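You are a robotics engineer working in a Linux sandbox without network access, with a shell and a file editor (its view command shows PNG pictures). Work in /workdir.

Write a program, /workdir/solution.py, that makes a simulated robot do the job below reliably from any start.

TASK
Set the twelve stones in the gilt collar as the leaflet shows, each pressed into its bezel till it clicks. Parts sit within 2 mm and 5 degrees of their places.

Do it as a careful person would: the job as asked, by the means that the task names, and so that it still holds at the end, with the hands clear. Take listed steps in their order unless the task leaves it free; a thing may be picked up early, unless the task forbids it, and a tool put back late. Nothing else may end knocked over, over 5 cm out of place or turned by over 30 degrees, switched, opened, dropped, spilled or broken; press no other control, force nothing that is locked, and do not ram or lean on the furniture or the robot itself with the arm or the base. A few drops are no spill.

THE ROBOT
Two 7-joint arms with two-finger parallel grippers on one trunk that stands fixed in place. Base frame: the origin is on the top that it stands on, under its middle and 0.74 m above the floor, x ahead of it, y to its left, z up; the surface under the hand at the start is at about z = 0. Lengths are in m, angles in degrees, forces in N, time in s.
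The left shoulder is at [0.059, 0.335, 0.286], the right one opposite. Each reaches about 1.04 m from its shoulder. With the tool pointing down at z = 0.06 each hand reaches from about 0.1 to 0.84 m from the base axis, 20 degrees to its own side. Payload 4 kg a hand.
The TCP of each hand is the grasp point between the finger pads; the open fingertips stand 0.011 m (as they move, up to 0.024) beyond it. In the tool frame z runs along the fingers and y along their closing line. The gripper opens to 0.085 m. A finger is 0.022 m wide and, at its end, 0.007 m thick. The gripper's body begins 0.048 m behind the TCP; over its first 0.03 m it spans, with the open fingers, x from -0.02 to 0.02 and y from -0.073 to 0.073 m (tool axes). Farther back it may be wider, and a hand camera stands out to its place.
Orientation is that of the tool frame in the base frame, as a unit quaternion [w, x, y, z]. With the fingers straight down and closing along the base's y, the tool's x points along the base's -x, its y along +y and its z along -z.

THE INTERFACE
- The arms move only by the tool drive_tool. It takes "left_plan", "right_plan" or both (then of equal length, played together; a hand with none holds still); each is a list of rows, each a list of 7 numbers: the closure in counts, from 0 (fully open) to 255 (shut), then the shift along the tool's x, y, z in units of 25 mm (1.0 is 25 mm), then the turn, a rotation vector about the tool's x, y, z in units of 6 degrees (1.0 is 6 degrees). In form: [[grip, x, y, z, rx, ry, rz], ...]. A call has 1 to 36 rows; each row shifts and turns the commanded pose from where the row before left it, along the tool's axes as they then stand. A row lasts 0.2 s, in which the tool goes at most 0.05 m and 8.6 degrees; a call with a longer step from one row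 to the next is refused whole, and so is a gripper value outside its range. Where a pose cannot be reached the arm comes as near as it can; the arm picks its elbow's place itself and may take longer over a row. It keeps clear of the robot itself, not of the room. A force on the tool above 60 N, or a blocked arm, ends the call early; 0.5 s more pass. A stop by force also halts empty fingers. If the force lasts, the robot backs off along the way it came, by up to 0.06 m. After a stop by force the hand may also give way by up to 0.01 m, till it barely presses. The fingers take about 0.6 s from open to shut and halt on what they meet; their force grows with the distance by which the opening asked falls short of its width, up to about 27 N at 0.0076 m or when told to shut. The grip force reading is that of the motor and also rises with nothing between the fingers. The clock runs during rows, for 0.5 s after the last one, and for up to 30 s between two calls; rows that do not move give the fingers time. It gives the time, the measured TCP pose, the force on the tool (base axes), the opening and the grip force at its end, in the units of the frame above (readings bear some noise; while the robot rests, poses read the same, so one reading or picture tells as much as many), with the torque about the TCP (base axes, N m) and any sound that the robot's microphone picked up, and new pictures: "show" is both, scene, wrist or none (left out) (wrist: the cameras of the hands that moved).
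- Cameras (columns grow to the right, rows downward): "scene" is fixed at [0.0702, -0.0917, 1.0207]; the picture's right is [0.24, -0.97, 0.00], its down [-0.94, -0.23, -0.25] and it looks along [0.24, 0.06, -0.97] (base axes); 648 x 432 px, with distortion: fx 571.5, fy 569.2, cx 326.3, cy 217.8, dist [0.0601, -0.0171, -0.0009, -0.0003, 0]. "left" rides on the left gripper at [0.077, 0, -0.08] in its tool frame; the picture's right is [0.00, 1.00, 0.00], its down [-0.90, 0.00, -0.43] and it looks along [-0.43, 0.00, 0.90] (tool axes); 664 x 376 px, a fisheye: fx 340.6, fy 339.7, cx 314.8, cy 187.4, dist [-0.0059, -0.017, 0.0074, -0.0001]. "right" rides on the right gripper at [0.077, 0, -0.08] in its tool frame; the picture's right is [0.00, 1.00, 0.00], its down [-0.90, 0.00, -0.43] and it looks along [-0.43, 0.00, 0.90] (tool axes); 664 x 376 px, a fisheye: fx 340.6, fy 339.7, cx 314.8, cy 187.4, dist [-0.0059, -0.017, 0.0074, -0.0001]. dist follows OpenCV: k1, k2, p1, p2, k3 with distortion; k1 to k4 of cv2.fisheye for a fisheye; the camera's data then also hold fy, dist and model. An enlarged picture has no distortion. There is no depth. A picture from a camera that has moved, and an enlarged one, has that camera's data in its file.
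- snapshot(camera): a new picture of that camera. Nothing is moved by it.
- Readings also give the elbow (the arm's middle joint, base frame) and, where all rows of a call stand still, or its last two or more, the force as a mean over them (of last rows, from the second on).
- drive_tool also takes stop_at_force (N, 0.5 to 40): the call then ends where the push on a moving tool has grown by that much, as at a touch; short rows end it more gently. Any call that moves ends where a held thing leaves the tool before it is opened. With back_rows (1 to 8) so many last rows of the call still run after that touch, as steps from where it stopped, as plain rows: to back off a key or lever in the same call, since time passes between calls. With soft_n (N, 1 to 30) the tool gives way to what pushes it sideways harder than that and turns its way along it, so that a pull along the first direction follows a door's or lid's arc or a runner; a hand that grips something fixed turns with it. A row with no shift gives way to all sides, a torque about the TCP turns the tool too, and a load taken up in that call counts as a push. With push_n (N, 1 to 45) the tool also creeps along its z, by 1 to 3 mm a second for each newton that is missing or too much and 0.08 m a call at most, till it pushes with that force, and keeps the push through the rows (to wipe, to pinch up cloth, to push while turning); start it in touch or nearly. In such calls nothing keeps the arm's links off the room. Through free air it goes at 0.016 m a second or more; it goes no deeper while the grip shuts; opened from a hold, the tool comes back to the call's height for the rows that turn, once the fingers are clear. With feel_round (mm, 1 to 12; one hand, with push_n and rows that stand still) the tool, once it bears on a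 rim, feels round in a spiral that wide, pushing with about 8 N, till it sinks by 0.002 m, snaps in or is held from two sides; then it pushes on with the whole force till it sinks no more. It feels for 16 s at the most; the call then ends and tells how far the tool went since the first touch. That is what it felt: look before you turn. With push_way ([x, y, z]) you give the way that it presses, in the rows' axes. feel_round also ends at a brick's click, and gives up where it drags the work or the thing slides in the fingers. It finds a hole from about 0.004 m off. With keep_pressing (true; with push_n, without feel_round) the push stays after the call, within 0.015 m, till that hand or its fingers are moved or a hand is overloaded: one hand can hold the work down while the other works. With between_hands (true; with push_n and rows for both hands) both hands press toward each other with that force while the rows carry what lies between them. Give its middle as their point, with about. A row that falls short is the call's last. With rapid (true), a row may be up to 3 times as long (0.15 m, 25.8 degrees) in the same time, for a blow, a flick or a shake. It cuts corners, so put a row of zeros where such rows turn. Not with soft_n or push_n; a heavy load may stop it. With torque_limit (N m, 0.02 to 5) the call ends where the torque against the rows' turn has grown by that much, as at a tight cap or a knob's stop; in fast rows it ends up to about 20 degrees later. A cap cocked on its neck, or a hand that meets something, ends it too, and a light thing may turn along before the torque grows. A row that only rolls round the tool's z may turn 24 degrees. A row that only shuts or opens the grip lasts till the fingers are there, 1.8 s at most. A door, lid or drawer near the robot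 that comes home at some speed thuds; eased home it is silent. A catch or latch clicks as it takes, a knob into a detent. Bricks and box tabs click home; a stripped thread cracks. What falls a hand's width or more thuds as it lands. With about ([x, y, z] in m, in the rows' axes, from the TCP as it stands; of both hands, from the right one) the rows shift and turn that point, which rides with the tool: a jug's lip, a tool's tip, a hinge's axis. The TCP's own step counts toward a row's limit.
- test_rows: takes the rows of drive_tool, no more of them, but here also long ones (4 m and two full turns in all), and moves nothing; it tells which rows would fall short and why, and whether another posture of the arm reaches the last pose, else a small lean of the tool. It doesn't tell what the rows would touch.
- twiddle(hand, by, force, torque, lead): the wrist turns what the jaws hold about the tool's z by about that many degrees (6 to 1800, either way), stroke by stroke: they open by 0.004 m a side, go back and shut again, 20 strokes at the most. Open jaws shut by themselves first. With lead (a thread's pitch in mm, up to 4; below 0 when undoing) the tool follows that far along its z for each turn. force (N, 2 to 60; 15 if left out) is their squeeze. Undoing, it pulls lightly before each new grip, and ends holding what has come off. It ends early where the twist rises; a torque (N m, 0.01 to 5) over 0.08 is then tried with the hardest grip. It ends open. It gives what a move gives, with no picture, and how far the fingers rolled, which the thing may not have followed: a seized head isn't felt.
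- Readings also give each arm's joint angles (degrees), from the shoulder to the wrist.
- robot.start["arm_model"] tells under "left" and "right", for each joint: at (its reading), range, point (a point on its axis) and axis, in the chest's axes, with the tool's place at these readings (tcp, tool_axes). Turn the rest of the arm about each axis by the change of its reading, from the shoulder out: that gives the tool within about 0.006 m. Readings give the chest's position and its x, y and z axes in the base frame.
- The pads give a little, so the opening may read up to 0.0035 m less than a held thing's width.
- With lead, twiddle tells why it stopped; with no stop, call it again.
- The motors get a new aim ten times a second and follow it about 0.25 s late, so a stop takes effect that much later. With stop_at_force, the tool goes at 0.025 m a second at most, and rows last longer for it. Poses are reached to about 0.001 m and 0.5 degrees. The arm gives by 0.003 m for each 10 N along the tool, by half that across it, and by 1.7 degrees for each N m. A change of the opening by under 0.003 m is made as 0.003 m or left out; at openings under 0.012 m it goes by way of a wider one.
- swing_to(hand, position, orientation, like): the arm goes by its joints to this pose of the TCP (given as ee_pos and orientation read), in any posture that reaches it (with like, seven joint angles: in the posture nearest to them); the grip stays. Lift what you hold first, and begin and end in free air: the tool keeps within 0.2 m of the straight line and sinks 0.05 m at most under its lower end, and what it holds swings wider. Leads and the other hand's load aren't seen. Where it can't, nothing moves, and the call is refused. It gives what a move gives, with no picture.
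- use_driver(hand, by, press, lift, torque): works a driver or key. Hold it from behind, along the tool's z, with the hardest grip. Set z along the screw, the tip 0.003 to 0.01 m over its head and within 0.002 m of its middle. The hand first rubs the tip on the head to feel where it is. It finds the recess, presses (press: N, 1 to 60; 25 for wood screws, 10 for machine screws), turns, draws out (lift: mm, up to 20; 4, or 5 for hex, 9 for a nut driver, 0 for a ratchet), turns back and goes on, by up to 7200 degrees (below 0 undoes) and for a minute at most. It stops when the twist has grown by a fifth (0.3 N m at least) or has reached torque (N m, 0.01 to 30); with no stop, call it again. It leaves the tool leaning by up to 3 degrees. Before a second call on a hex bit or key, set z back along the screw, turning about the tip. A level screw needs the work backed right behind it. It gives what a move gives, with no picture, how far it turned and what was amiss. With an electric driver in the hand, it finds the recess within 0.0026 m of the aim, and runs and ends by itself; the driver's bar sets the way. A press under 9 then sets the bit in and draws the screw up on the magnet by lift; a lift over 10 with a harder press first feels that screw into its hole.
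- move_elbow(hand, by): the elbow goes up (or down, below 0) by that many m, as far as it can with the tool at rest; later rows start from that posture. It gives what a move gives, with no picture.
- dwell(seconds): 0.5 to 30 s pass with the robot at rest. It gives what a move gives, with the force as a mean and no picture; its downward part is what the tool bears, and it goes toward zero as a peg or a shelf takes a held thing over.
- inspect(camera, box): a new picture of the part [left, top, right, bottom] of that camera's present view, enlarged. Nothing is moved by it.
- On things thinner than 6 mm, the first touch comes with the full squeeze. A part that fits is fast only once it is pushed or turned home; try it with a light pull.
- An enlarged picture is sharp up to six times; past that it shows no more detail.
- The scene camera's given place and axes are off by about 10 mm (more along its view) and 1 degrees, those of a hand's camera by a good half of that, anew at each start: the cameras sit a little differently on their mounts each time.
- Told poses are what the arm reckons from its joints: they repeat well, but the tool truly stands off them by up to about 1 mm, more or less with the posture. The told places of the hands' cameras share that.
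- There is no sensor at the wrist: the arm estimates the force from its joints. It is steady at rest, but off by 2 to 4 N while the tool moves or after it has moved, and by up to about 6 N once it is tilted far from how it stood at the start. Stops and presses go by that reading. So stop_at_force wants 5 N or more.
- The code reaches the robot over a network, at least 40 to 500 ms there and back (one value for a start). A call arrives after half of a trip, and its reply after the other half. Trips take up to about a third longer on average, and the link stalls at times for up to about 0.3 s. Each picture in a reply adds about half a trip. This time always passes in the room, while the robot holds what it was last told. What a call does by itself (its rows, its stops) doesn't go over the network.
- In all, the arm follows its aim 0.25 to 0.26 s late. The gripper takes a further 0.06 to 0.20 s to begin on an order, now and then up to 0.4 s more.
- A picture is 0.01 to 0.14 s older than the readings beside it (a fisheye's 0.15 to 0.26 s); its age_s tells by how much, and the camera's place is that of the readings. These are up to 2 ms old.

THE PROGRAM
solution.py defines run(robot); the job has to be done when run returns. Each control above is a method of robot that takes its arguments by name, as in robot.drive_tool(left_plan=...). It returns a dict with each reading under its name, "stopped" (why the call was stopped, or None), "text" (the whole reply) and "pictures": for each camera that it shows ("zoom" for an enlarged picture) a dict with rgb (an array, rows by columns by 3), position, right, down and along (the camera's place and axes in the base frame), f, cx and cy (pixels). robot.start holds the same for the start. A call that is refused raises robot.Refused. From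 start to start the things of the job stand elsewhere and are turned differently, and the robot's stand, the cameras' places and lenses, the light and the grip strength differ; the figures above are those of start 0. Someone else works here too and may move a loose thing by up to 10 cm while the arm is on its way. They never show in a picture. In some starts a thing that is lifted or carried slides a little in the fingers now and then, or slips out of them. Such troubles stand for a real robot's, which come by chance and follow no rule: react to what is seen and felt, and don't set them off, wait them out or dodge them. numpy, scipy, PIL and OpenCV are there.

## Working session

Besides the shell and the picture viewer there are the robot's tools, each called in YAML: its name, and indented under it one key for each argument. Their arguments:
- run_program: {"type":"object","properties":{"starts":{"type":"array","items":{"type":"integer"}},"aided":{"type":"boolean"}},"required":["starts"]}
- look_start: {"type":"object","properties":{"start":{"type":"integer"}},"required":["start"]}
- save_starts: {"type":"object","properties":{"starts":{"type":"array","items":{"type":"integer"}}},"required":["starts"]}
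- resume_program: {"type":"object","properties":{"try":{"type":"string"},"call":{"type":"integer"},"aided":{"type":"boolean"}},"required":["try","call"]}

Start 0 reads:
time_s: 0.0
left_ee_pos: [0.4135, 0.2014, 0.2972]
left_orientation: [0.0, -0.001, 1.0, 0.0]
left_ft_force: [0.0, 0.0, 0.0]
left_ft_torque: [0.0, 0.0, 0.0]
left_width: 0.0852
left_finger_force: 0.0
left_joint angles: [-10.9, 13.9, -38.5, 95.8, 9.0, 73.4, 150.5]
left_elbow: [0.154, 0.355, 0.695]
right_ee_pos: [0.4703, -0.2723, 0.2686]
right_orientation: [0.0, 0.0, 1.0, 0.0]
right_ft_force: [0.1, 0.0, 0.0]
right_ft_torque: [-0.02, 0.0, -0.01]
right_width: 0.0852
right_finger_force: 0.0
right_joint angles: [-38.8, 40.2, -82.4, 92.6, 40.1, 83.1, 132.9]
right_elbow: [0.2612, -0.505, 0.611]
chest position: [-0.0001, -0.0, 0.2859]
chest axes: [[1.0, 0.0004, 0.0], [-0.0004, 1.0, 0.0], [0.0, 0.0, 1.0]]
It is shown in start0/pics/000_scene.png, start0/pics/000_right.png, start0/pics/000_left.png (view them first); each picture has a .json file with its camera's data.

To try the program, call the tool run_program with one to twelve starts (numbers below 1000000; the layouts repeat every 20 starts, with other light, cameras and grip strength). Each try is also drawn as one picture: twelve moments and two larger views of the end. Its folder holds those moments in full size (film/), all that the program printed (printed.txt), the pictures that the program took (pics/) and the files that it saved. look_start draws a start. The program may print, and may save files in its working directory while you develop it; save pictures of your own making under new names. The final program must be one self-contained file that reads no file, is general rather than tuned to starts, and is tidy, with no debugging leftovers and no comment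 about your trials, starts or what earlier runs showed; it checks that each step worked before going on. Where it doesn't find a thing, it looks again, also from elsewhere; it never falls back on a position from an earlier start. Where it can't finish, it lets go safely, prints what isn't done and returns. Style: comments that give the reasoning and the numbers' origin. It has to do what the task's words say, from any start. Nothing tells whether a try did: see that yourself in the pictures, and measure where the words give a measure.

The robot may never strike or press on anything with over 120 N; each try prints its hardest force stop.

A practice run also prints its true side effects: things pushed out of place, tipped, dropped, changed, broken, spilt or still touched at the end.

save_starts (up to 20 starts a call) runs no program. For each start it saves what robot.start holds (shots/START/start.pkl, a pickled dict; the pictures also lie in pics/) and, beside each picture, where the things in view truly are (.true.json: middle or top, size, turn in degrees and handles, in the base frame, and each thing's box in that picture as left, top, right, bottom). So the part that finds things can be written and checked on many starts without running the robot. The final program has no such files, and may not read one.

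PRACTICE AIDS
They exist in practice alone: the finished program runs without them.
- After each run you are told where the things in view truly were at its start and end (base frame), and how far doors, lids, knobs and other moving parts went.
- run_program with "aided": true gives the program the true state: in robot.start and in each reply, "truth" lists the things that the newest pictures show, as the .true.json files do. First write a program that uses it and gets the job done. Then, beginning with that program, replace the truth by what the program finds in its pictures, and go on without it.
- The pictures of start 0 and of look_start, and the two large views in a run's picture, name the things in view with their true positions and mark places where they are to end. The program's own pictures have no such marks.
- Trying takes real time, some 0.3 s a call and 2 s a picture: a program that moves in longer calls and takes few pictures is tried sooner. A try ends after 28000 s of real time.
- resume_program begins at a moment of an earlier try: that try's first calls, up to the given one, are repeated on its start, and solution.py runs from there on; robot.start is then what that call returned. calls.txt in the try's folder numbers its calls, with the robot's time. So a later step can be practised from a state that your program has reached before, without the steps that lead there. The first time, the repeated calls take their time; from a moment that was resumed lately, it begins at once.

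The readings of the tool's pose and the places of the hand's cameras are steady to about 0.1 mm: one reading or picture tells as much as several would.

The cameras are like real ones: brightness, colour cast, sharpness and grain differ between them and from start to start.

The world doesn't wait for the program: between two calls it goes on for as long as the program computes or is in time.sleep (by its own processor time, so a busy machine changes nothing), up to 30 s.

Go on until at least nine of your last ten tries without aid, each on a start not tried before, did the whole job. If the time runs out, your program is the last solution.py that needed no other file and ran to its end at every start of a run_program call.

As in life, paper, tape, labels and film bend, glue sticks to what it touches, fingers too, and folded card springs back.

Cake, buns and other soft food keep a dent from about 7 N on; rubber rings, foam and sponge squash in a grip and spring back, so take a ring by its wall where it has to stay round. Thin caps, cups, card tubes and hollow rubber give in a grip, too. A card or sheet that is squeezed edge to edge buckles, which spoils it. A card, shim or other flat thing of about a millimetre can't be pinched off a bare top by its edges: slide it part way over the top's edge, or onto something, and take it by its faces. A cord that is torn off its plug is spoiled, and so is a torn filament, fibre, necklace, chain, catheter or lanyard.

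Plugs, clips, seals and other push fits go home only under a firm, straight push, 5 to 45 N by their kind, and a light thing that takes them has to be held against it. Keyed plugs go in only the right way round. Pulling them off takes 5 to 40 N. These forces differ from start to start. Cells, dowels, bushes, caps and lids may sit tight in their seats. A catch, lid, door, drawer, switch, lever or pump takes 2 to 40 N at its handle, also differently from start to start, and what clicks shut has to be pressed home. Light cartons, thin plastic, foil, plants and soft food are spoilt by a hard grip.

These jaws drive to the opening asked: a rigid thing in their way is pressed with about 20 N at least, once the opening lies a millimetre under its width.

```bash
cd /workdir; ls -laR . | head -50; cat start0/pics/*.json
```

```text
.:
total 16
drwxr-xr-x  4 agent agent 4096 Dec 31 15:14 .
drwxr-xr-x 22 root  root  4096 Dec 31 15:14 ..
drwxr-xr-x  2 agent agent 4096 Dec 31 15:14 pics
drwxr-xr-x  3 agent agent 4096 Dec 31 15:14 start0

./pics:
total 8
drwxr-xr-x 2 agent agent 4096 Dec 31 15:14 .
drwxr-xr-x 4 agent agent 4096 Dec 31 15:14 ..

./start0:
total 12
drwxr-xr-x 3 agent agent 4096 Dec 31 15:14 .
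drwxr-xr-x 4 agent agent 4096 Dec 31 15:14 ..
drwxr-xr-x 2 agent agent 4096 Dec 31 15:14 pics

./start0/pics:
total 1152
drwxr-xr-x 2 agent agent   4096 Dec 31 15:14 .
drwxr-xr-x 3 agent agent   4096 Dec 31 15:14 ..
-rw-r--r-- 1 agent agent    272 Jan  1  1970 000_left.json
-rw-r--r-- 1 agent agent 401145 Jan  1  1970 000_left.png
-rw-r--r-- 1 agent agent    273 Jan  1  1970 000_right.json
-rw-r--r-- 1 agent agent 337894 Jan  1  1970 000_right.png
-rw-r--r-- 1 agent agent    279 Jan  1  1970 000_scene.json
-rw-r--r-- 1 agent agent 414354 Jan  1  1970 000_scene.png
{"position": [0.3362, 0.2014, 0.3767], "right": [-0.0028, 1.0, 0.0003], "down": [0.9023, 0.0024, 0.4311], "along": [0.4311, 0.0015, -0.9023], "f": 340.6, "cx": 314.8, "cy": 187.4, "fy": 339.7, "dist": [-0.0059, -0.017, 0.0074, -0.0001], "model": "fisheye", "age_s": 0.191}{"position": [0.3933, -0.2723, 0.3493], "right": [-0.0004, 1.0, 0.0006], "down": [0.9022, 0.0001, 0.4313], "along": [0.4313, 0.0008, -0.9022], "f": 340.6, "cx": 314.8, "cy": 187.4, "fy": 339.7, "dist": [-0.0059, -0.017, 0.0074, -0.0001], "model": "fisheye", "age_s": 0.251}{"position": [0.0702, -0.0917, 1.0207], "right": [0.2372, -0.9715, 0.0], "down": [-0.9416, -0.2299, -0.2461], "along": [0.2391, 0.0584, -0.9692], "f": 571.5, "cx": 326.3, "cy": 217.8, "fy": 569.2, "dist": [0.0601, -0.0171, -0.0009, -0.0003, 0], "model": "radial", "age_s": 0.079}
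```

View /workdir/start0/pics/000_scene.png

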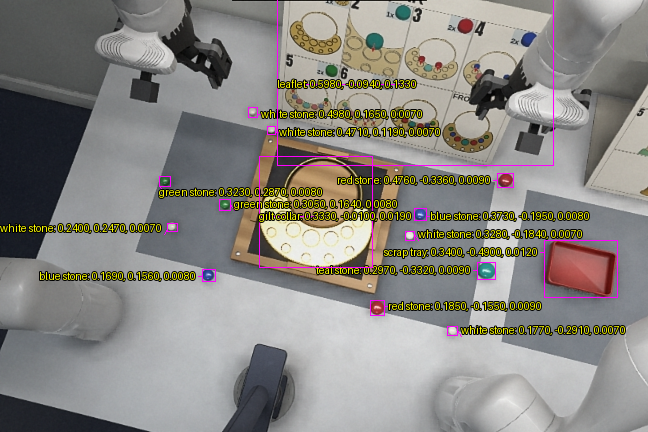

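View /workdir/start0/pics/000_right.png

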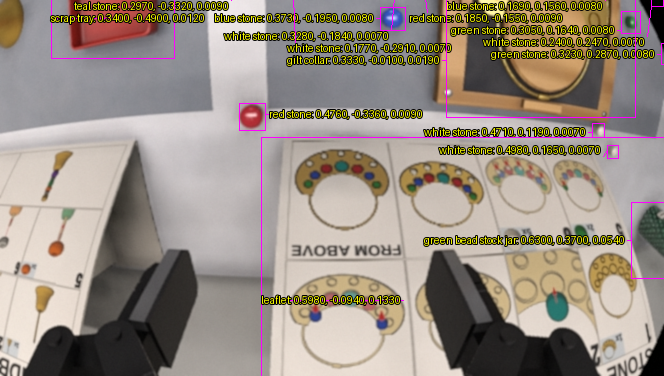

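View /workdir/start0/pics/000_left.png

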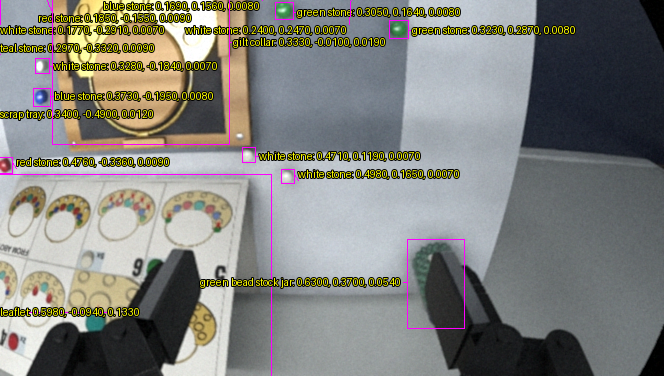

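save_starts:
  starts: [0,1,2,3,4,5,6,7,8,9,10,11,12,13,14,15,16,17,18,19]

```text
shots/0: start.pkl, pics/000_scene.true.json, pics/000_right.true.json, pics/000_left.true.json
shots/1: start.pkl, pics/000_scene.true.json, pics/000_right.true.json, pics/000_left.true.json
shots/2: start.pkl, pics/000_scene.true.json, pics/000_right.true.json, pics/000_left.true.json
shots/3: start.pkl, pics/000_scene.true.json, pics/000_right.true.json, pics/000_left.true.json
shots/4: start.pkl, pics/000_scene.true.json, pics/000_right.true.json, pics/000_left.true.json
shots/5: start.pkl, pics/000_scene.true.json, pics/000_right.true.json, pics/000_left.true.json
shots/6: start.pkl, pics/000_scene.true.json, pics/000_right.true.json, pics/000_left.true.json
shots/7: start.pkl, pics/000_scene.true.json, pics/000_right.true.json, pics/000_left.true.json
shots/8: start.pkl, pics/000_scene.true.json, pics/000_right.true.json, pics/000_left.true.json
shots/9: start.pkl, pics/000_scene.true.json, pics/000_right.true.json, pics/000_left.true.json
shots/10: start.pkl, pics/000_scene.true.json, pics/000_right.true.json, pics/000_left.true.json
shots/11: start.pkl, pics/000_scene.true.json, pics/000_right.true.json, pics/000_left.true.json
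shots/12: start.pkl, pics/000_scene.true.json, pics/000_right.true.json, pics/000_left.true.json
shots/13: start.pkl, pics/000_scene.true.json, pics/000_right.true.json, pics/000_left.true.json
shots/14: start.pkl, pics/000_scene.true.json, pics/000_right.true.json, pics/000_left.true.json
shots/15: start.pkl, pics/000_scene.true.json, pics/000_right.true.json, pics/000_left.true.json
shots/16: start.pkl, pics/000_scene.true.json, pics/000_right.true.json, pics/000_left.true.json
shots/17: start.pkl, pics/000_scene.true.json, pics/000_right.true.json, pics/000_left.true.json
shots/18: start.pkl, pics/000_scene.true.json, pics/000_right.true.json, pics/000_left.true.json
shots/19: start.pkl, pics/000_scene.true.json, pics/000_right.true.json, pics/000_left.true.json
```

look_start:
  start: 1

```text
time_s: 0.0
left_ee_pos: [0.3748, 0.0324, 0.2734]
left_orientation: [0.0, -0.001, 1.0, 0.0]
left_ft_force: [0.3, 0.1, 0.0]
left_ft_torque: [-0.02, 0.03, 0.0]
left_width: 0.0852
left_finger_force: 0.0
left_joint angles: [38.9, 19.0, -6.0, 89.8, 2.1, 71.2, 134.8]
left_elbow: [0.1699, 0.2492, 0.6839]
right_ee_pos: [0.4094, -0.3577, 0.3378]
right_orientation: [0.0, 0.0, 1.0, 0.0]
right_ft_force: [0.1, 0.0, 0.0]
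right_ft_torque: [-0.01, 0.01, 0.0]
right_width: 0.0852
right_finger_force: 0.1
right_joint angles: [113.0, -37.6, 75.3, 96.4, 36.3, 93.8, 141.3]
right_elbow: [0.1679, -0.5582, 0.6231]
chest position: [-0.0001, -0.0002, 0.2859]
chest axes: [[1.0, 0.0004, 0.0], [-0.0004, 1.0, 0.0], [0.0, 0.0, 1.0]]
pictures: runs/002_start1/pics/000_scene.png, runs/002_start1/pics/000_right.png, runs/002_start1/pics/000_left.png
```

View /workdir/runs/002_start1/pics/000_scene.png

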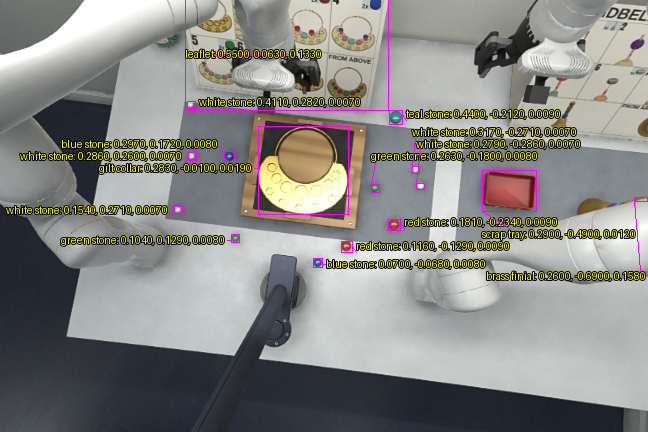

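```bash
cd /workdir; ls -R shots/0 runs; cat shots/0/pics/000_scene.true.json; python3 -c "
import pickle
d=pickle.load(open('shots/0/start.pkl','rb'))
for k,v in d.items():
    if k!='pictures': print(k,v)
print({k:{a:(b if a!='rgb' else b.shape) for a,b in v.items()} for k,v in d['pictures'].items()})
"; nproc; free -g; python3 -c "import cv2,scipy,numpy;print(cv2.__version__,scipy.__version__,numpy.__version__)"; pip list 2>/dev/null
```

```text
runs:
002_start1

runs/002_start1:
pics

runs/002_start1/pics:
000_left.json
000_left.png
000_right.json
000_right.png
000_scene.json
000_scene.png

shots/0:
pics
start.pkl

shots/0/pics:
000_left.json
000_left.png
000_left.true.json
000_right.json
000_right.png
000_right.true.json
000_scene.json
000_scene.png
000_scene.true.json
{"time_s": 0.0, "things": [{"name": "teal stone", "centre": [0.297, -0.332, 0.009], "size": [0.03, 0.03, 0.018], "yaw": -15.0, "tilt": 0, "foot_top_z": [0.0, 0.018], "box": [477, 262, 495, 279]}, {"name": "red stone", "centre": [0.476, -0.336, 0.009], "size": [0.025, 0.025, 0.017], "yaw": -23.0, "tilt": 0, "foot_top_z": [0.0, 0.017], "box": [497, 173, 513, 187]}, {"name": "blue stone", "centre": [0.169, 0.156, 0.008], "size": [0.021, 0.021, 0.016], "yaw": 24.0, "tilt": 0, "foot_top_z": [0.0, 0.016], "box": [202, 269, 215, 281]}, {"name": "green stone", "centre": [0.323, 0.287, 0.008], "size": [0.018, 0.018, 0.015], "yaw": 3.0, "tilt": 0, "foot_top_z": [0.0, 0.015], "box": [159, 176, 170, 186]}, {"name": "red stone", "centre": [0.185, -0.155, 0.009], "size": [0.025, 0.025, 0.017], "yaw": 129.0, "tilt": 0, "foot_top_z": [0.0, 0.017], "box": [370, 300, 384, 315]}, {"name": "blue stone", "centre": [0.373, -0.195, 0.008], "size": [0.021, 0.021, 0.016], "yaw": 179.0, "tilt": 0, "foot_top_z": [0.0, 0.016],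 "box": [414, 208, 426, 220]}, {"name": "green stone", "centre": [0.305, 0.164, 0.008], "size": [0.018, 0.018, 0.015], "yaw": -36.0, "tilt": 0, "foot_top_z": [0.0, 0.015], "box": [219, 199, 230, 210]}, {"name": "white stone", "centre": [0.24, 0.247, 0.007], "size": [0.015, 0.015, 0.014], "yaw": 58.0, "tilt": 0, "foot_top_z": [0.0, 0.014], "box": [167, 223, 177, 231]}, {"name": "white stone", "centre": [0.498, 0.165, 0.007], "size": [0.015, 0.015, 0.014], "yaw": -138.0, "tilt": 0, "foot_top_z": [0.0, 0.014], "box": [248, 107, 257, 117]}, {"name": "white stone", "centre": [0.328, -0.184, 0.007], "size": [0.015, 0.015, 0.014], "yaw": -151.0, "tilt": 0, "foot_top_z": [0.0, 0.014], "box": [405, 231, 414, 240]}, {"name": "white stone", "centre": [0.177, -0.291, 0.007], "size": [0.015, 0.015, 0.014], "yaw": 1.0, "tilt": 0, "foot_top_z": [0.0, 0.014], "box": [447, 326, 457, 335]}, {"name": "white stone", "centre": [0.471, 0.119, 0.007], "size": [0.015, 0.015, 0.014], "yaw": -5.0, "tilt": 0, "foot_top_z": [0.0, 0.014], "box": [267, 126, 275, 134]}, {"name": "leaflet", "centre": [0.598, -0.094, 0.133], "size": [0.42, 0.193, 0.265], "yaw": -91.0, "tilt": 0, "foot_top_z": [0.0, 0.265], "box": [277, -1, 553, 165]}, {"name": "scrap tray", "centre": [0.34, -0.49, 0.012], "size": [0.11, 0.08, 0.024], "yaw": -90.0, "tilt": 0, "foot_top_z": [0.0, 0.024], "box": [544, 240, 617, 297]}, {"name": "green bead stock jar", "centre": [0.63, 0.37, 0.054], "size": [0.07, 0.07, 0.108], "yaw": -94.0, "tilt": 0, "foot_top_z": [0.0, 0.108]}, {"name": "gilt collar", "centre": [0.333, -0.01, 0.019], "size": [0.21, 0.213, 0.008], "yaw": -90.0, "tilt": 0, "foot_top_z": [0.015, 0.023], "box": [259, 156, 372, 267]}]}stopped None
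text time_s: 0.0
left_ee_pos: [0.4135, 0.2014, 0.2972]
left_orientation: [0.0, -0.001, 1.0, 0.0]
left_ft_force: [0.0, 0.0, 0.0]
left_ft_torque: [0.0, 0.0, 0.0]
left_width: 0.0852
left_finger_force: 0.0
left_joint angles: [-10.9, 13.9, -38.5, 95.8, 9.0, 73.4, 150.5]
left_elbow: [0.154, 0.355, 0.695]
right_ee_pos: [0.4703, -0.2723, 0.2686]
right_orientation: [0.0, 0.0, 1.0, 0.0]
right_ft_force: [0.1, 0.0, 0.0]
right_ft_torque: [-0.02, 0.0, -0.01]
right_width: 0.0852
right_finger_force: 0.0
right_joint angles: [-38.8, 40.2, -82.4, 92.6, 40.1, 83.1, 132.9]
right_elbow: [0.2612, -0.505, 0.611]
chest position: [-0.0001, -0.0, 0.2859]
chest axes: [[1.0, 0.0004, 0.0], [-0.0004, 1.0, 0.0], [0.0, 0.0, 1.0]]
time_s 0.0
left_ee_pos [0.4135, 0.2014, 0.2972]
left_orientation [0.0, -0.001, 1.0, 0.0]
left_ft_force [0.0, 0.0, 0.0]
left_ft_torque [0.0, 0.0, 0.0]
left_width 0.0852
left_finger_force 0.0
left_joint angles [-10.9, 13.9, -38.5, 95.8, 9.0, 73.4, 150.5]
left_elbow [0.154, 0.355, 0.695]
right_ee_pos [0.4703, -0.2723, 0.2686]
right_orientation [0.0, 0.0, 1.0, 0.0]
right_ft_force [0.1, 0.0, 0.0]
right_ft_torque [-0.02, 0.0, -0.01]
right_width 0.0852
right_finger_force 0.0
right_joint angles [-38.8, 40.2, -82.4, 92.6, 40.1, 83.1, 132.9]
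right_elbow [0.2612, -0.505, 0.611]
chest position [-0.0001, -0.0, 0.2859]
chest axes [[1.0, 0.0004, 0.0], [-0.0004, 1.0, 0.0], [0.0, 0.0, 1.0]]
arm_model {'left': {'at': [-10.86, 13.86, -38.53, 95.8, 9.0, 73.45, 150.47], 'range': [[-175.0, 175.0], [-126.0, 126.0], [-175.0, 175.0], [2.0, 145.0], [-175.0, 175.0], [-117.0, 117.0], [-175.0, 175.0]], 'point': [[0.06, 0.33, -0.1283], [0.059, 0.3353, 0.0], [0.1073, 0.351, 0.2043], [0.1539, 0.3549, 0.4095], [0.3251, 0.2511, 0.3511], [0.4135, 0.2011, 0.321], [0.4135, 0.201, 0.1535]], 'axis': [[0.0, 0.0, -1.0], [-0.1883, 0.9821, 0.0], [0.2353, 0.0451, 0.9709], [0.4466, 0.8822, -0.1492], [0.835, -0.4709, -0.2846], [0.4914, 0.8709, 0.0008], [0.0007, 0.0005, -1.0]], 'slides': [False, False, False, False, False, False, False], 'tcp': [0.4136, 0.2011, 0.0115], 'tool_axes': [[-1.0, -0.0017, -0.0007], [-0.0017, 1.0, 0.0005], [0.0007, 0.0005, -1.0]]}, 'right': {'at': [-38.76, 40.16, -82.43, 92.56, 40.09, 83.1, 132.86], 'range': [[-175.0, 175.0], [-126.0, 126.0], [-175.0, 175.0], [2.0, 145.0], [-175.0, 175.0], [-117.0, 117.0], [-175.0, 175.0]], 'point': [[0.06, -0.33, -0.1283], [0.0566, -0.3342, 0.0], [0.1584, -0.4241, 0.1608], [0.261, -0.5054, 0.3257], [0.3986, -0.3501, 0.305], [0.4701, -0.273, 0.2924], [0.4701, -0.2727, 0.1249]], 'axis': [[0.0, 0.0, 1.0], [0.6261, 0.7797, 0.0], [-0.5028, 0.4038, -0.7643], [-0.5083, 0.5771, 0.6392], [-0.676, -0.7272, 0.119], [-0.7325, 0.6808, -0.0002], [-0.0009, -0.0006, 1.0]], 'slides': [False, False, False, False, False, False, False], 'tcp': [0.4702, -0.2726, -0.0171], 'tool_axes': [[-1.0, 0.0009, -0.0009], [0.0009, 1.0, 0.0006], [0.0009, 0.0006, -1.0]]}}
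{'scene': {'position': array([ 0.0702, -0.0917,  1.0207]), 'right': array([ 0.2372, -0.9715,  0.    ]), 'down': array([-0.9416, -0.2299, -0.2461]), 'along': array([ 0.2391,  0.0584, -0.9692]), 'f': 571.5, 'cx': 326.3, 'cy': 217.8, 'fy': 569.2, 'dist': array([ 0.0601, -0.0171, -0.0009, -0.0003,  0.    ]), 'model': 'radial', 'age_s': 0.079, 'rgb': (432, 648, 3)}, 'right': {'position': array([ 0.3933, -0.2723,  0.3493]), 'right': array([-4.e-04,  1.e+00,  6.e-04]), 'down': array([9.022e-01, 1.000e-04, 4.313e-01]), 'along': array([ 4.313e-01,  8.000e-04, -9.022e-01]), 'f': 340.6, 'cx': 314.8, 'cy': 187.4, 'fy': 339.7, 'dist': array([-0.0059, -0.017 ,  0.0074, -0.0001]), 'model': 'fisheye', 'age_s': 0.251, 'rgb': (376, 664, 3)}, 'left': {'position': array([0.3362, 0.2014, 0.3767]), 'right': array([-2.8e-03,  1.0e+00,  3.0e-04]), 'down': array([0.9023, 0.0024, 0.4311]), 'along': array([ 0.4311,  0.0015, -0.9023]), 'f': 340.6, 'cx': 314.8, 'cy': 187.4, 'fy': 339.7, 'dist': array([-0.0059, -0.017 ,  0.0074, -0.0001]), 'model': 'fisheye', 'age_s': 0.191, 'rgb': (376, 664, 3)}}
2
               total        used        free      shared  buff/cache   available
Mem:               3           0           3           0           0           3
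Swap:              0           0           0
4.12.0 1.16.1 2.3.5
```

```bash
cd /workdir; mkdir -p tmp; cat > tools_mont.py <<'E'
import pickle,cv2,numpy as np
for g in range(0,20,4):
    ims=[]
    for s in range(g,g+4):
        d=pickle.load(open(f'shots/{s}/start.pkl','rb'))
        im=cv2.resize(d['pictures']['scene']['rgb'][:,:,::-1],None,fx=1.4,fy=1.4,interpolation=cv2.INTER_CUBIC)
        cv2.putText(im,str(s),(10,40),0,1.2,(0,255,255),2)
        ims.append(im)
    cv2.imwrite(f'tmp/m{g}.png',np.vstack([np.hstack(ims[:2]),np.hstack(ims[2:])]))
E
python3 tools_mont.py
python3 - <<'E'
import json,pickle
for s in range(20):
    t=json.load(open(f'/workdir/shots/{s}/pics/000_scene.true.json'))['things']
    d=pickle.load(open(f'/workdir/shots/{s}/start.pkl','rb'))
    print(s,d['left_ee_pos'],d['right_ee_pos'],d['left_orientation'],d['right_orientation'],d['pictures']['scene']['position'],d['chest position'])
    for x in t:
        if 'stone' not in x['name']: print('   ',x['name'],x['centre'],x['size'],x['yaw'],x['foot_top_z'])
    print('   ',[(x['name'][0],x['centre'][:2]) for x in t if 'stone' in x['name']], set((x['name'],tuple(x['size']),x['tilt'],x['centre'][2]) for x in t if 'stone' in x['name']) if s<3 else '')
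E
```

```text
0 [0.4135, 0.2014, 0.2972] [0.4703, -0.2723, 0.2686] [0.0, -0.001, 1.0, 0.0] [0.0, 0.0, 1.0, 0.0] [ 0.0702 -0.0917  1.0207] [-0.0001, -0.0, 0.2859]
    leaflet [0.598, -0.094, 0.133] [0.42, 0.193, 0.265] -91.0 [0.0, 0.265]
    scrap tray [0.34, -0.49, 0.012] [0.11, 0.08, 0.024] -90.0 [0.0, 0.024]
    green bead stock jar [0.63, 0.37, 0.054] [0.07, 0.07, 0.108] -94.0 [0.0, 0.108]
    gilt collar [0.333, -0.01, 0.019] [0.21, 0.213, 0.008] -90.0 [0.015, 0.023]
    [('t', [0.297, -0.332]), ('r', [0.476, -0.336]), ('b', [0.169, 0.156]), ('g', [0.323, 0.287]), ('r', [0.185, -0.155]), ('b', [0.373, -0.195]), ('g', [0.305, 0.164]), ('w', [0.24, 0.247]), ('w', [0.498, 0.165]), ('w', [0.328, -0.184]), ('w', [0.177, -0.291]), ('w', [0.471, 0.119])] {('red stone', (0.025, 0.025, 0.017), 0, 0.009), ('blue stone', (0.021, 0.021, 0.016), 0, 0.008), ('green stone', (0.018, 0.018, 0.015), 0, 0.008), ('white stone', (0.015, 0.015, 0.014), 0, 0.007), ('teal stone', (0.03, 0.03, 0.018), 0, 0.009)}
1 [0.3748, 0.0324, 0.2734] [0.4094, -0.3577, 0.3378] [0.0, -0.001, 1.0, 0.0] [0.0, 0.0, 1.0, 0.0] [ 0.0312 -0.0984  1.0522] [-0.0001, -0.0002, 0.2859]
    leaflet [0.55, 0.063, 0.133] [0.42, 0.193, 0.265] -91.0 [0.0, 0.265]
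    gilt collar [0.283, -0.01, 0.019] [0.21, 0.213, 0.008] -90.0 [0.015, 0.023]
    scrap tray [0.29, -0.49, 0.012] [0.11, 0.08, 0.024] -90.0 [0.0, 0.024]
    brass finial [0.26, -0.69, 0.158] [0.024, 0.024, 0.024] -90.0 [0.146, 0.17]
    [('t', [0.44, -0.212]), ('r', [0.181, -0.234]), ('b', [0.297, 0.172]), ('g', [0.263, -0.18]), ('r', [0.116, -0.129]), ('b', [0.07, -0.068]), ('g', [0.104, 0.129]), ('w', [0.286, 0.26]), ('w', [0.154, 0.271]), ('w', [0.279, -0.286]), ('w', [0.317, -0.271]), ('w', [0.411, 0.282])] {('red stone', (0.025, 0.025, 0.017), 0, 0.009), ('blue stone', (0.021, 0.021, 0.016), 0, 0.008), ('green stone', (0.018, 0.018, 0.015), 0, 0.008), ('white stone', (0.015, 0.015, 0.014), 0, 0.007), ('teal stone', (0.03, 0.03, 0.018), 0, 0.009)}
2 [0.4899, 0.4656, 0.2664] [0.3755, 0.0231, 0.2871] [0.0, 0.0, 1.0, 0.0] [0.0, 0.0, 1.0, -0.001] [ 0.1332 -0.7551  0.3321] [-0.0002, -0.0, 0.2859]
    gilt collar [0.383, 0.09, 0.019] [0.21, 0.213, 0.008] -90.0 [0.015, 0.023]
    green bead stock jar [0.68, 0.47, 0.054] [0.07, 0.07, 0.108] -94.0 [0.0, 0.108]
    leaflet [0.621, 0.022, 0.133] [0.42, 0.193, 0.265] -90.0 [0.0, 0.265]
    [('t', [0.152, -0.012]), ('r', [0.324, -0.151]), ('b', [0.322, 0.282]), ('g', [0.159, 0.298]), ('r', [0.428, -0.122]), ('b', [0.485, -0.116]), ('g', [0.152, 0.25]), ('w', [0.185, 0.054]), ('w', [0.214, 0.116]), ('w', [0.22, -0.189]), ('w', [0.451, -0.212]), ('w', [0.279, 0.264])] {('red stone', (0.025, 0.025, 0.017), 0, 0.009), ('blue stone', (0.021, 0.021, 0.016), 0, 0.008), ('green stone', (0.018, 0.018, 0.015), 0, 0.008), ('white stone', (0.015, 0.015, 0.014), 0, 0.007), ('teal stone', (0.03, 0.03, 0.018), 0, 0.009)}
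3 [0.4478, 0.1013, 0.2704] [0.5661, -0.414, 0.2513] [-0.001, 0.001, 1.0, 0.001] [0.0, 0.0, 1.0, 0.0] [ 0.0546 -0.0852  1.0374] [0.0, 0.0001, 0.286]
    leaflet [0.594, -0.06, 0.133] [0.42, 0.193, 0.265] -90.0 [0.0, 0.265]
    gilt collar [0.333, -0.06, 0.019] [0.21, 0.213, 0.008] -90.0 [0.015, 0.023]
    scrap tray [0.34, -0.54, 0.012] [0.11, 0.08, 0.024] -90.0 [0.0, 0.024]
    green bead stock jar [0.63, 0.32, 0.054] [0.07, 0.07, 0.108] -94.0 [0.0, 0.108]
    [('t', [0.419, -0.294]), ('r', [0.439, -0.238]), ('b', [0.448, 0.195]), ('g', [0.301, 0.119]), ('r', [0.239, -0.292]), ('b', [0.475, -0.167]), ('g', [0.257, 0.257]), ('w', [0.178, -0.169]), ('w', [0.114, -0.047]), ('w', [0.366, -0.287]), ('w', [0.159, -0.269]), ('w', [0.15, 0.091])] 
4 [0.4197, 0.1876, 0.3531] [0.5028, -0.2056, 0.272] [-0.001, 0.0, 1.0, 0.0] [0.0, -0.001, 1.0, 0.0] [ 7.000e-04 -7.060e-02  9.846e-01] [-0.0001, 0.0, 0.2858]
    leaflet [0.544, -0.01, 0.133] [0.42, 0.193, 0.265] -90.0 [0.0, 0.265]
    green bead stock jar [0.58, 0.37, 0.054] [0.07, 0.07, 0.108] -94.0 [0.0, 0.108]
    gilt collar [0.283, -0.01, 0.019] [0.21, 0.213, 0.008] -90.0 [0.015, 0.023]
    scrap tray [0.29, -0.49, 0.012] [0.11, 0.08, 0.024] -90.0 [0.0, 0.024]
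    [('t', [0.105, 0.006]), ('r', [0.293, -0.21]), ('b', [0.212, 0.211]), ('g', [0.387, 0.19]), ('r', [0.086, -0.096]), ('b', [0.419, -0.046]), ('g', [0.418, 0.039]), ('w', [0.139, 0.07]), ('w', [0.141, 0.183]), ('w', [0.236, -0.252]), ('w', [0.381, -0.24]), ('w', [0.049, 0.175])] 
5 [0.4727, 0.2689, 0.3264] [0.4346, -0.15, 0.3052] [0.0, -0.001, 1.0, 0.0] [0.0, 0.0, 1.0, 0.0] [0.1464 0.7514 0.608 ] [0.0, -0.0001, 0.2859]
    leaflet [0.646, -0.091, 0.133] [0.42, 0.193, 0.265] -92.0 [0.0, 0.265]
    gilt collar [0.383, -0.01, 0.019] [0.21, 0.213, 0.008] -90.0 [0.015, 0.023]
    green bead stock jar [0.68, 0.37, 0.054] [0.07, 0.07, 0.108] -94.0 [0.0, 0.108]
    [('t', [0.187, -0.006]), ('r', [0.448, -0.2]), ('b', [0.239, 0.173]), ('g', [0.303, 0.22]), ('r', [0.149, -0.193]), ('b', [0.492, -0.297]), ('g', [0.263, 0.241]), ('w', [0.105, 0.045]), ('w', [0.409, 0.184]), ('w', [0.419, -0.255]), ('w', [0.511, -0.207]), ('w', [0.266, 0.293])] 
6 [0.4429, 0.1253, 0.2823] [0.4747, -0.2655, 0.2517] [-0.001, 0.0, 1.0, -0.001] [0.0, 0.001, 1.0, 0.0] [ 0.0352 -0.0172  0.9685] [-0.0, -0.0001, 0.2858]
    leaflet [0.644, -0.06, 0.133] [0.42, 0.193, 0.265] -90.0 [0.0, 0.265]
    gilt collar [0.383, -0.06, 0.019] [0.21, 0.213, 0.008] -90.0 [0.015, 0.023]
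    scrap tray [0.39, -0.54, 0.012] [0.11, 0.08, 0.024] -90.0 [0.0, 0.024]
    green bead stock jar [0.68, 0.32, 0.054] [0.07, 0.07, 0.108] -94.0 [0.0, 0.108]
    [('t', [0.456, -0.252]), ('r', [0.4, -0.295]), ('b', [0.384, 0.194]), ('g', [0.361, 0.131]), ('r', [0.2, -0.139]), ('b', [0.464, -0.327]), ('g', [0.283, 0.169]), ('w', [0.138, 0.047]), ('w', [0.18, 0.231]), ('w', [0.385, -0.249]), ('w', [0.233, -0.332]), ('w', [0.426, 0.175])] 
7 [0.4253, 0.1751, 0.2674] [0.4331, -0.1562, 0.3343] [0.0, 0.0, 1.0, 0.0] [-0.001, 0.002, 1.0, 0.0] [-6.000e-04  3.230e-02  9.829e-01] [0.0002, -0.0001, 0.2858]
    leaflet [0.65, 0.077, 0.133] [0.42, 0.193, 0.265] -91.0 [0.0, 0.265]
    gilt collar [0.383, -0.01, 0.019] [0.21, 0.213, 0.008] -90.0 [0.015, 0.023]
    green bead stock jar [0.68, 0.37, 0.054] [0.07, 0.07, 0.108] -94.0 [0.0, 0.108]
    [('t', [0.523, -0.255]), ('r', [0.487, -0.205]), ('b', [0.514, 0.149]), ('g', [0.235, 0.141]), ('r', [0.418, -0.218]), ('b', [0.384, -0.323]), ('g', [0.368, 0.287]), ('w', [0.42, 0.177]), ('w', [0.279, 0.146]), ('w', [0.231, -0.191]), ('w', [0.186, -0.082]), ('w', [0.137, 0.157])] 
8 [0.3651, 0.0902, 0.3449] [0.3572, -0.2904, 0.3354] [0.0, 0.0, 1.0, 0.0] [0.001, 0.001, 1.0, 0.001] [ 0.0238 -0.771   0.5087] [0.0001, -0.0001, 0.2858]
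    gilt collar [0.383, -0.01, 0.019] [0.21, 0.213, 0.008] -90.0 [0.015, 0.023]
    leaflet [0.646, 0.02, 0.133] [0.42, 0.193, 0.265] -91.0 [0.0, 0.265]
    scrap tray [0.39, -0.49, 0.012] [0.11, 0.08, 0.024] -90.0 [0.0, 0.024]
    brass finial [0.36, -0.69, 0.158] [0.024, 0.024, 0.024] -90.0 [0.146, 0.17]
    [('t', [0.141, -0.264]), ('r', [0.416, -0.223]), ('b', [0.412, 0.303]), ('g', [0.323, 0.212]), ('r', [0.222, -0.023]), ('b', [0.335, -0.288]), ('g', [0.239, -0.13]), ('w', [0.371, 0.176]), ('w', [0.416, 0.219]), ('w', [0.473, -0.179]), ('w', [0.325, -0.162]), ('w', [0.17, 0.053])] 
9 [0.541, 0.0517, 0.3151] [0.444, -0.3141, 0.3054] [0.0, 0.0, 1.0, 0.0] [0.001, 0.0, 1.0, 0.0] [0.1161 0.7356 0.3333] [-0.0001, -0.0001, 0.286]
    leaflet [0.641, -0.097, 0.133] [0.42, 0.193, 0.265] -91.0 [0.0, 0.265]
    gilt collar [0.383, -0.06, 0.019] [0.21, 0.213, 0.008] -90.0 [0.015, 0.023]
    scrap tray [0.39, -0.54, 0.012] [0.11, 0.08, 0.024] -90.0 [0.0, 0.024]
    green bead stock jar [0.68, 0.32, 0.054] [0.07, 0.07, 0.108] -94.0 [0.0, 0.108]
    [('t', [0.266, -0.294]), ('r', [0.394, -0.416]), ('b', [0.15, 0.123]), ('g', [0.409, 0.176]), ('r', [0.204, -0.102]), ('b', [0.352, -0.285]), ('g', [0.19, 0.181]), ('w', [0.439, 0.217]), ('w', [0.406, 0.135]), ('w', [0.438, -0.359]), ('w', [0.175, -0.28]), ('w', [0.326, 0.114])] 
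10 [0.469, 0.5915, 0.2989] [0.3762, 0.0052, 0.3292] [0.0, -0.002, 1.0, 0.0] [0.0, 0.0, 1.0, 0.001] [-0.0536  0.0379  1.1203] [-0.0001, -0.0001, 0.2857]
    gilt collar [0.333, 0.04, 0.019] [0.21, 0.213, 0.008] -90.0 [0.015, 0.023]
    leaflet [0.572, 0.107, 0.133] [0.42, 0.193, 0.265] -87.0 [0.0, 0.265]
    green bead stock jar [0.63, 0.42, 0.054] [0.07, 0.07, 0.108] -94.0 [0.0, 0.108]
    [('t', [0.13, -0.032]), ('r', [0.177, -0.154]), ('b', [0.358, 0.329]), ('g', [0.171, 0.112]), ('r', [0.36, -0.211]), ('b', [0.344, -0.15]), ('g', [0.26, 0.262]), ('w', [0.444, 0.382]), ('w', [0.304, 0.208]), ('w', [0.17, 0.147]), ('w', [0.371, -0.267]), ('w', [0.083, 0.149])] 
11 [0.4869, 0.2412, 0.2573] [0.4282, -0.1671, 0.2872] [0.0, 0.0, 1.0, 0.0] [0.0, 0.0, 1.0, 0.001] [-0.1824  0.4366  0.7763] [-0.0001, 0.0, 0.2859]
    green bead stock jar [0.58, 0.37, 0.054] [0.07, 0.07, 0.108] -94.0 [0.0, 0.108]
    leaflet [0.544, -0.01, 0.133] [0.42, 0.193, 0.265] -90.0 [0.0, 0.265]
    gilt collar [0.283, -0.01, 0.019] [0.21, 0.213, 0.008] -90.0 [0.015, 0.023]
    scrap tray [0.29, -0.49, 0.012] [0.11, 0.08, 0.024] -90.0 [0.0, 0.024]
    [('t', [0.301, -0.241]), ('r', [0.121, 0.009]), ('b', [0.177, 0.179]), ('g', [0.328, 0.213]), ('r', [0.421, -0.31]), ('b', [0.159, -0.295]), ('g', [0.172, 0.25]), ('w', [0.377, 0.198]), ('w', [0.425, -0.021]), ('w', [0.174, -0.202]), ('w', [0.209, -0.22]), ('w', [0.118, 0.248])] 
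12 [0.4645, 0.2828, 0.2652] [0.4184, -0.1909, 0.3239] [0.0, 0.0, 1.0, 0.0] [0.001, 0.0, 1.0, 0.001] [0.0055 0.0813 1.0243] [-0.0003, -0.0, 0.2859]
    green bead stock jar [0.63, 0.42, 0.054] [0.07, 0.07, 0.108] -94.0 [0.0, 0.108]
    leaflet [0.588, 0.058, 0.133] [0.42, 0.193, 0.265] -87.0 [0.0, 0.265]
    gilt collar [0.333, 0.04, 0.019] [0.21, 0.213, 0.008] -90.0 [0.015, 0.023]
    scrap tray [0.34, -0.44, 0.012] [0.11, 0.08, 0.024] -90.0 [0.0, 0.024]
    [('t', [0.474, -0.273]), ('r', [0.192, -0.172]), ('b', [0.215, 0.231]), ('g', [0.383, 0.314]), ('r', [0.35, -0.153]), ('b', [0.233, -0.116]), ('g', [0.394, 0.239]), ('w', [0.455, 0.29]), ('w', [0.171, 0.339]), ('w', [0.254, -0.225]), ('w', [0.177, 0.083]), ('w', [0.27, 0.218])] 
13 [0.444, 0.1195, 0.3003] [0.4558, -0.2947, 0.3438] [0.0, 0.0, 1.0, 0.0] [0.0, 0.0, 1.0, 0.0] [0.1338 0.6959 0.6968] [-0.0, -0.0, 0.2859]
    gilt collar [0.383, -0.01, 0.019] [0.21, 0.213, 0.008] -90.0 [0.015, 0.023]
    leaflet [0.634, -0.066, 0.133] [0.42, 0.193, 0.265] -92.0 [0.0, 0.265]
    scrap tray [0.39, -0.49, 0.012] [0.11, 0.08, 0.024] -90.0 [0.0, 0.024]
    green bead stock jar [0.68, 0.37, 0.054] [0.07, 0.07, 0.108] -94.0 [0.0, 0.108]
    [('t', [0.402, -0.358]), ('r', [0.417, -0.192]), ('b', [0.496, 0.205]), ('g', [0.366, 0.263]), ('r', [0.476, -0.207]), ('b', [0.408, -0.245]), ('g', [0.229, -0.002]), ('w', [0.405, 0.329]), ('w', [0.307, 0.244]), ('w', [0.136, -0.217]), ('w', [0.278, -0.213]), ('w', [0.233, 0.054])] 
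14 [0.4681, 0.2755, 0.3361] [0.434, -0.1522, 0.2812] [0.0, 0.0, 1.0, 0.0] [0.0, 0.001, 1.0, 0.0] [0.4285 0.7381 0.6416] [-0.0002, -0.0001, 0.2858]
    leaflet [0.444, -0.19, 0.133] [0.42, 0.193, 0.265] -134.0 [0.0, 0.265]
    gilt collar [0.264, 0.005, 0.019] [0.21, 0.213, 0.008] -135.0 [0.015, 0.023]
    green bead stock jar [0.742, 0.063, 0.054] [0.07, 0.07, 0.108] -140.0 [0.0, 0.108]
    [('t', [0.197, -0.218]), ('r', [0.017, -0.085]), ('b', [0.423, 0.163]), ('g', [0.226, 0.222]), ('b', [0.065, 0.039]), ('g', [0.171, 0.231]), ('w', [0.364, 0.223]), ('w', [0.46, 0.075]), ('w', [0.273, -0.183]), ('w', [0.356, -0.101]), ('w', [0.294, 0.311])] 
15 [0.4546, 0.0693, 0.2641] [0.4239, -0.34, 0.306] [0.0, 0.0, 1.0, 0.0] [0.0, 0.0, 1.0, 0.001] [-0.0627  0.3085  0.8471] [-0.0001, -0.0, 0.2859]
    leaflet [0.587, -0.107, 0.133] [0.42, 0.193, 0.265] -88.0 [0.0, 0.265]
    gilt collar [0.333, -0.06, 0.019] [0.21, 0.213, 0.008] -90.0 [0.015, 0.023]
    scrap tray [0.34, -0.54, 0.012] [0.11, 0.08, 0.024] -90.0 [0.0, 0.024]
    green bead stock jar [0.63, 0.32, 0.054] [0.07, 0.07, 0.108] -94.0 [0.0, 0.108]
    [('t', [0.365, -0.244]), ('r', [0.289, -0.294]), ('b', [0.131, 0.025]), ('g', [0.174, 0.066]), ('r', [0.412, -0.314]), ('b', [0.064, -0.067]), ('g', [0.321, 0.21]), ('w', [0.222, -0.206]), ('w', [0.162, -0.046]), ('w', [0.254, -0.408]), ('w', [0.111, -0.187]), ('w', [0.238, 0.095])] 
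16 [0.4318, 0.1563, 0.3317] [0.4728, -0.2684, 0.2602] [0.0, 0.0, 1.0, 0.0] [0.0, 0.0, 1.0, 0.0] [-0.1271  0.0991  1.0317] [-0.0, 0.0002, 0.2859]
    scrap tray [0.39, -0.49, 0.012] [0.11, 0.08, 0.024] -90.0 [0.0, 0.024]
    leaflet [0.638, 0.019, 0.133] [0.42, 0.193, 0.265] -90.0 [0.0, 0.265]
    gilt collar [0.383, -0.01, 0.019] [0.21, 0.213, 0.008] -90.0 [0.015, 0.023]
    green bead stock jar [0.68, 0.37, 0.054] [0.07, 0.07, 0.108] -94.0 [0.0, 0.108]
    [('t', [0.143, -0.172]), ('r', [0.414, -0.197]), ('b', [0.348, 0.264]), ('g', [0.215, 0.135]), ('r', [0.478, -0.336]), ('b', [0.475, -0.223]), ('g', [0.339, 0.198]), ('w', [0.167, 0.272]), ('w', [0.476, 0.234]), ('w', [0.372, -0.28]), ('w', [0.358, -0.181]), ('w', [0.32, 0.346])] 
17 [0.4592, 0.2917, 0.2765] [0.4371, -0.1419, 0.261] [0.002, 0.0, 1.0, 0.0] [0.0, 0.001, 1.0, 0.001] [-0.3901 -0.5287  0.5091] [0.0001, 0.0002, 0.2859]
    leaflet [0.534, 0.034, 0.133] [0.42, 0.193, 0.265] -89.0 [0.0, 0.265]
    green bead stock jar [0.58, 0.42, 0.054] [0.07, 0.07, 0.108] -94.0 [0.0, 0.108]
    gilt collar [0.283, 0.04, 0.019] [0.21, 0.213, 0.008] -90.0 [0.015, 0.023]
    scrap tray [0.29, -0.44, 0.012] [0.11, 0.08, 0.024] -90.0 [0.0, 0.024]
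    [('t', [0.26, -0.171]), ('r', [0.118, 0.2]), ('b', [0.173, 0.224]), ('g', [0.277, 0.249]), ('r', [0.093, -0.109]), ('b', [0.14, -0.134]), ('g', [0.271, 0.298]), ('w', [0.103, 0.245]), ('w', [0.249, 0.42]), ('w', [0.113, -0.238]), ('w', [0.119, -0.067]), ('w', [0.391, 0.219])] 
18 [0.4389, 0.3211, 0.2993] [0.4521, -0.0826, 0.281] [0.002, 0.001, 1.0, 0.003] [0.001, -0.001, 1.0, -0.001] [-0.0347 -0.1119  1.0408] [0.0, -0.0, 0.2861]
    leaflet [0.638, 0.109, 0.133] [0.42, 0.193, 0.265] -87.0 [0.0, 0.265]
    gilt collar [0.383, 0.09, 0.019] [0.21, 0.213, 0.008] -90.0 [0.015, 0.023]
    green bead stock jar [0.68, 0.47, 0.054] [0.07, 0.07, 0.108] -94.0 [0.0, 0.108]
    scrap tray [0.39, -0.39, 0.012] [0.11, 0.08, 0.024] -90.0 [0.0, 0.024]
    [('t', [0.363, -0.105]), ('r', [0.512, -0.233]), ('b', [0.459, 0.309]), ('g', [0.142, 0.138]), ('r', [0.14, -0.032]), ('b', [0.452, -0.186]), ('g', [0.212, 0.266]), ('w', [0.139, 0.298]), ('w', [0.165, 0.367]), ('w', [0.537, -0.175]), ('w', [0.437, -0.134]), ('w', [0.48, 0.261])] 
19 [0.4401, 0.1328, 0.3083] [0.512, -0.3433, 0.2491] [0.0, -0.001, 1.0, 0.0] [0.001, -0.001, 1.0, 0.0] [ 0.0606 -0.9051  0.4011] [-0.0001, 0.0001, 0.2857]
    scrap tray [0.39, -0.49, 0.012] [0.11, 0.08, 0.024] -90.0 [0.0, 0.024]
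    gilt collar [0.383, -0.01, 0.019] [0.21, 0.213, 0.008] -90.0 [0.015, 0.023]
    leaflet [0.642, -0.028, 0.133] [0.42, 0.193, 0.265] -93.0 [0.0, 0.265]
    orange faceted bead [0.36, -0.69, 0.128] [0.025, 0.025, 0.015] -90.0 [0.121, 0.136]
    [('t', [0.202, -0.228]), ('r', [0.179, -0.039]), ('b', [0.544, 0.243]), ('g', [0.309, -0.203]), ('r', [0.22, -0.362]), ('b', [0.374, -0.198]), ('g', [0.431, 0.233]), ('w', [0.23, -0.179]), ('w', [0.342, 0.199]), ('w', [0.21, -0.076]), ('w', [0.202, 0.098]), ('w', [0.364, 0.236])] 
```

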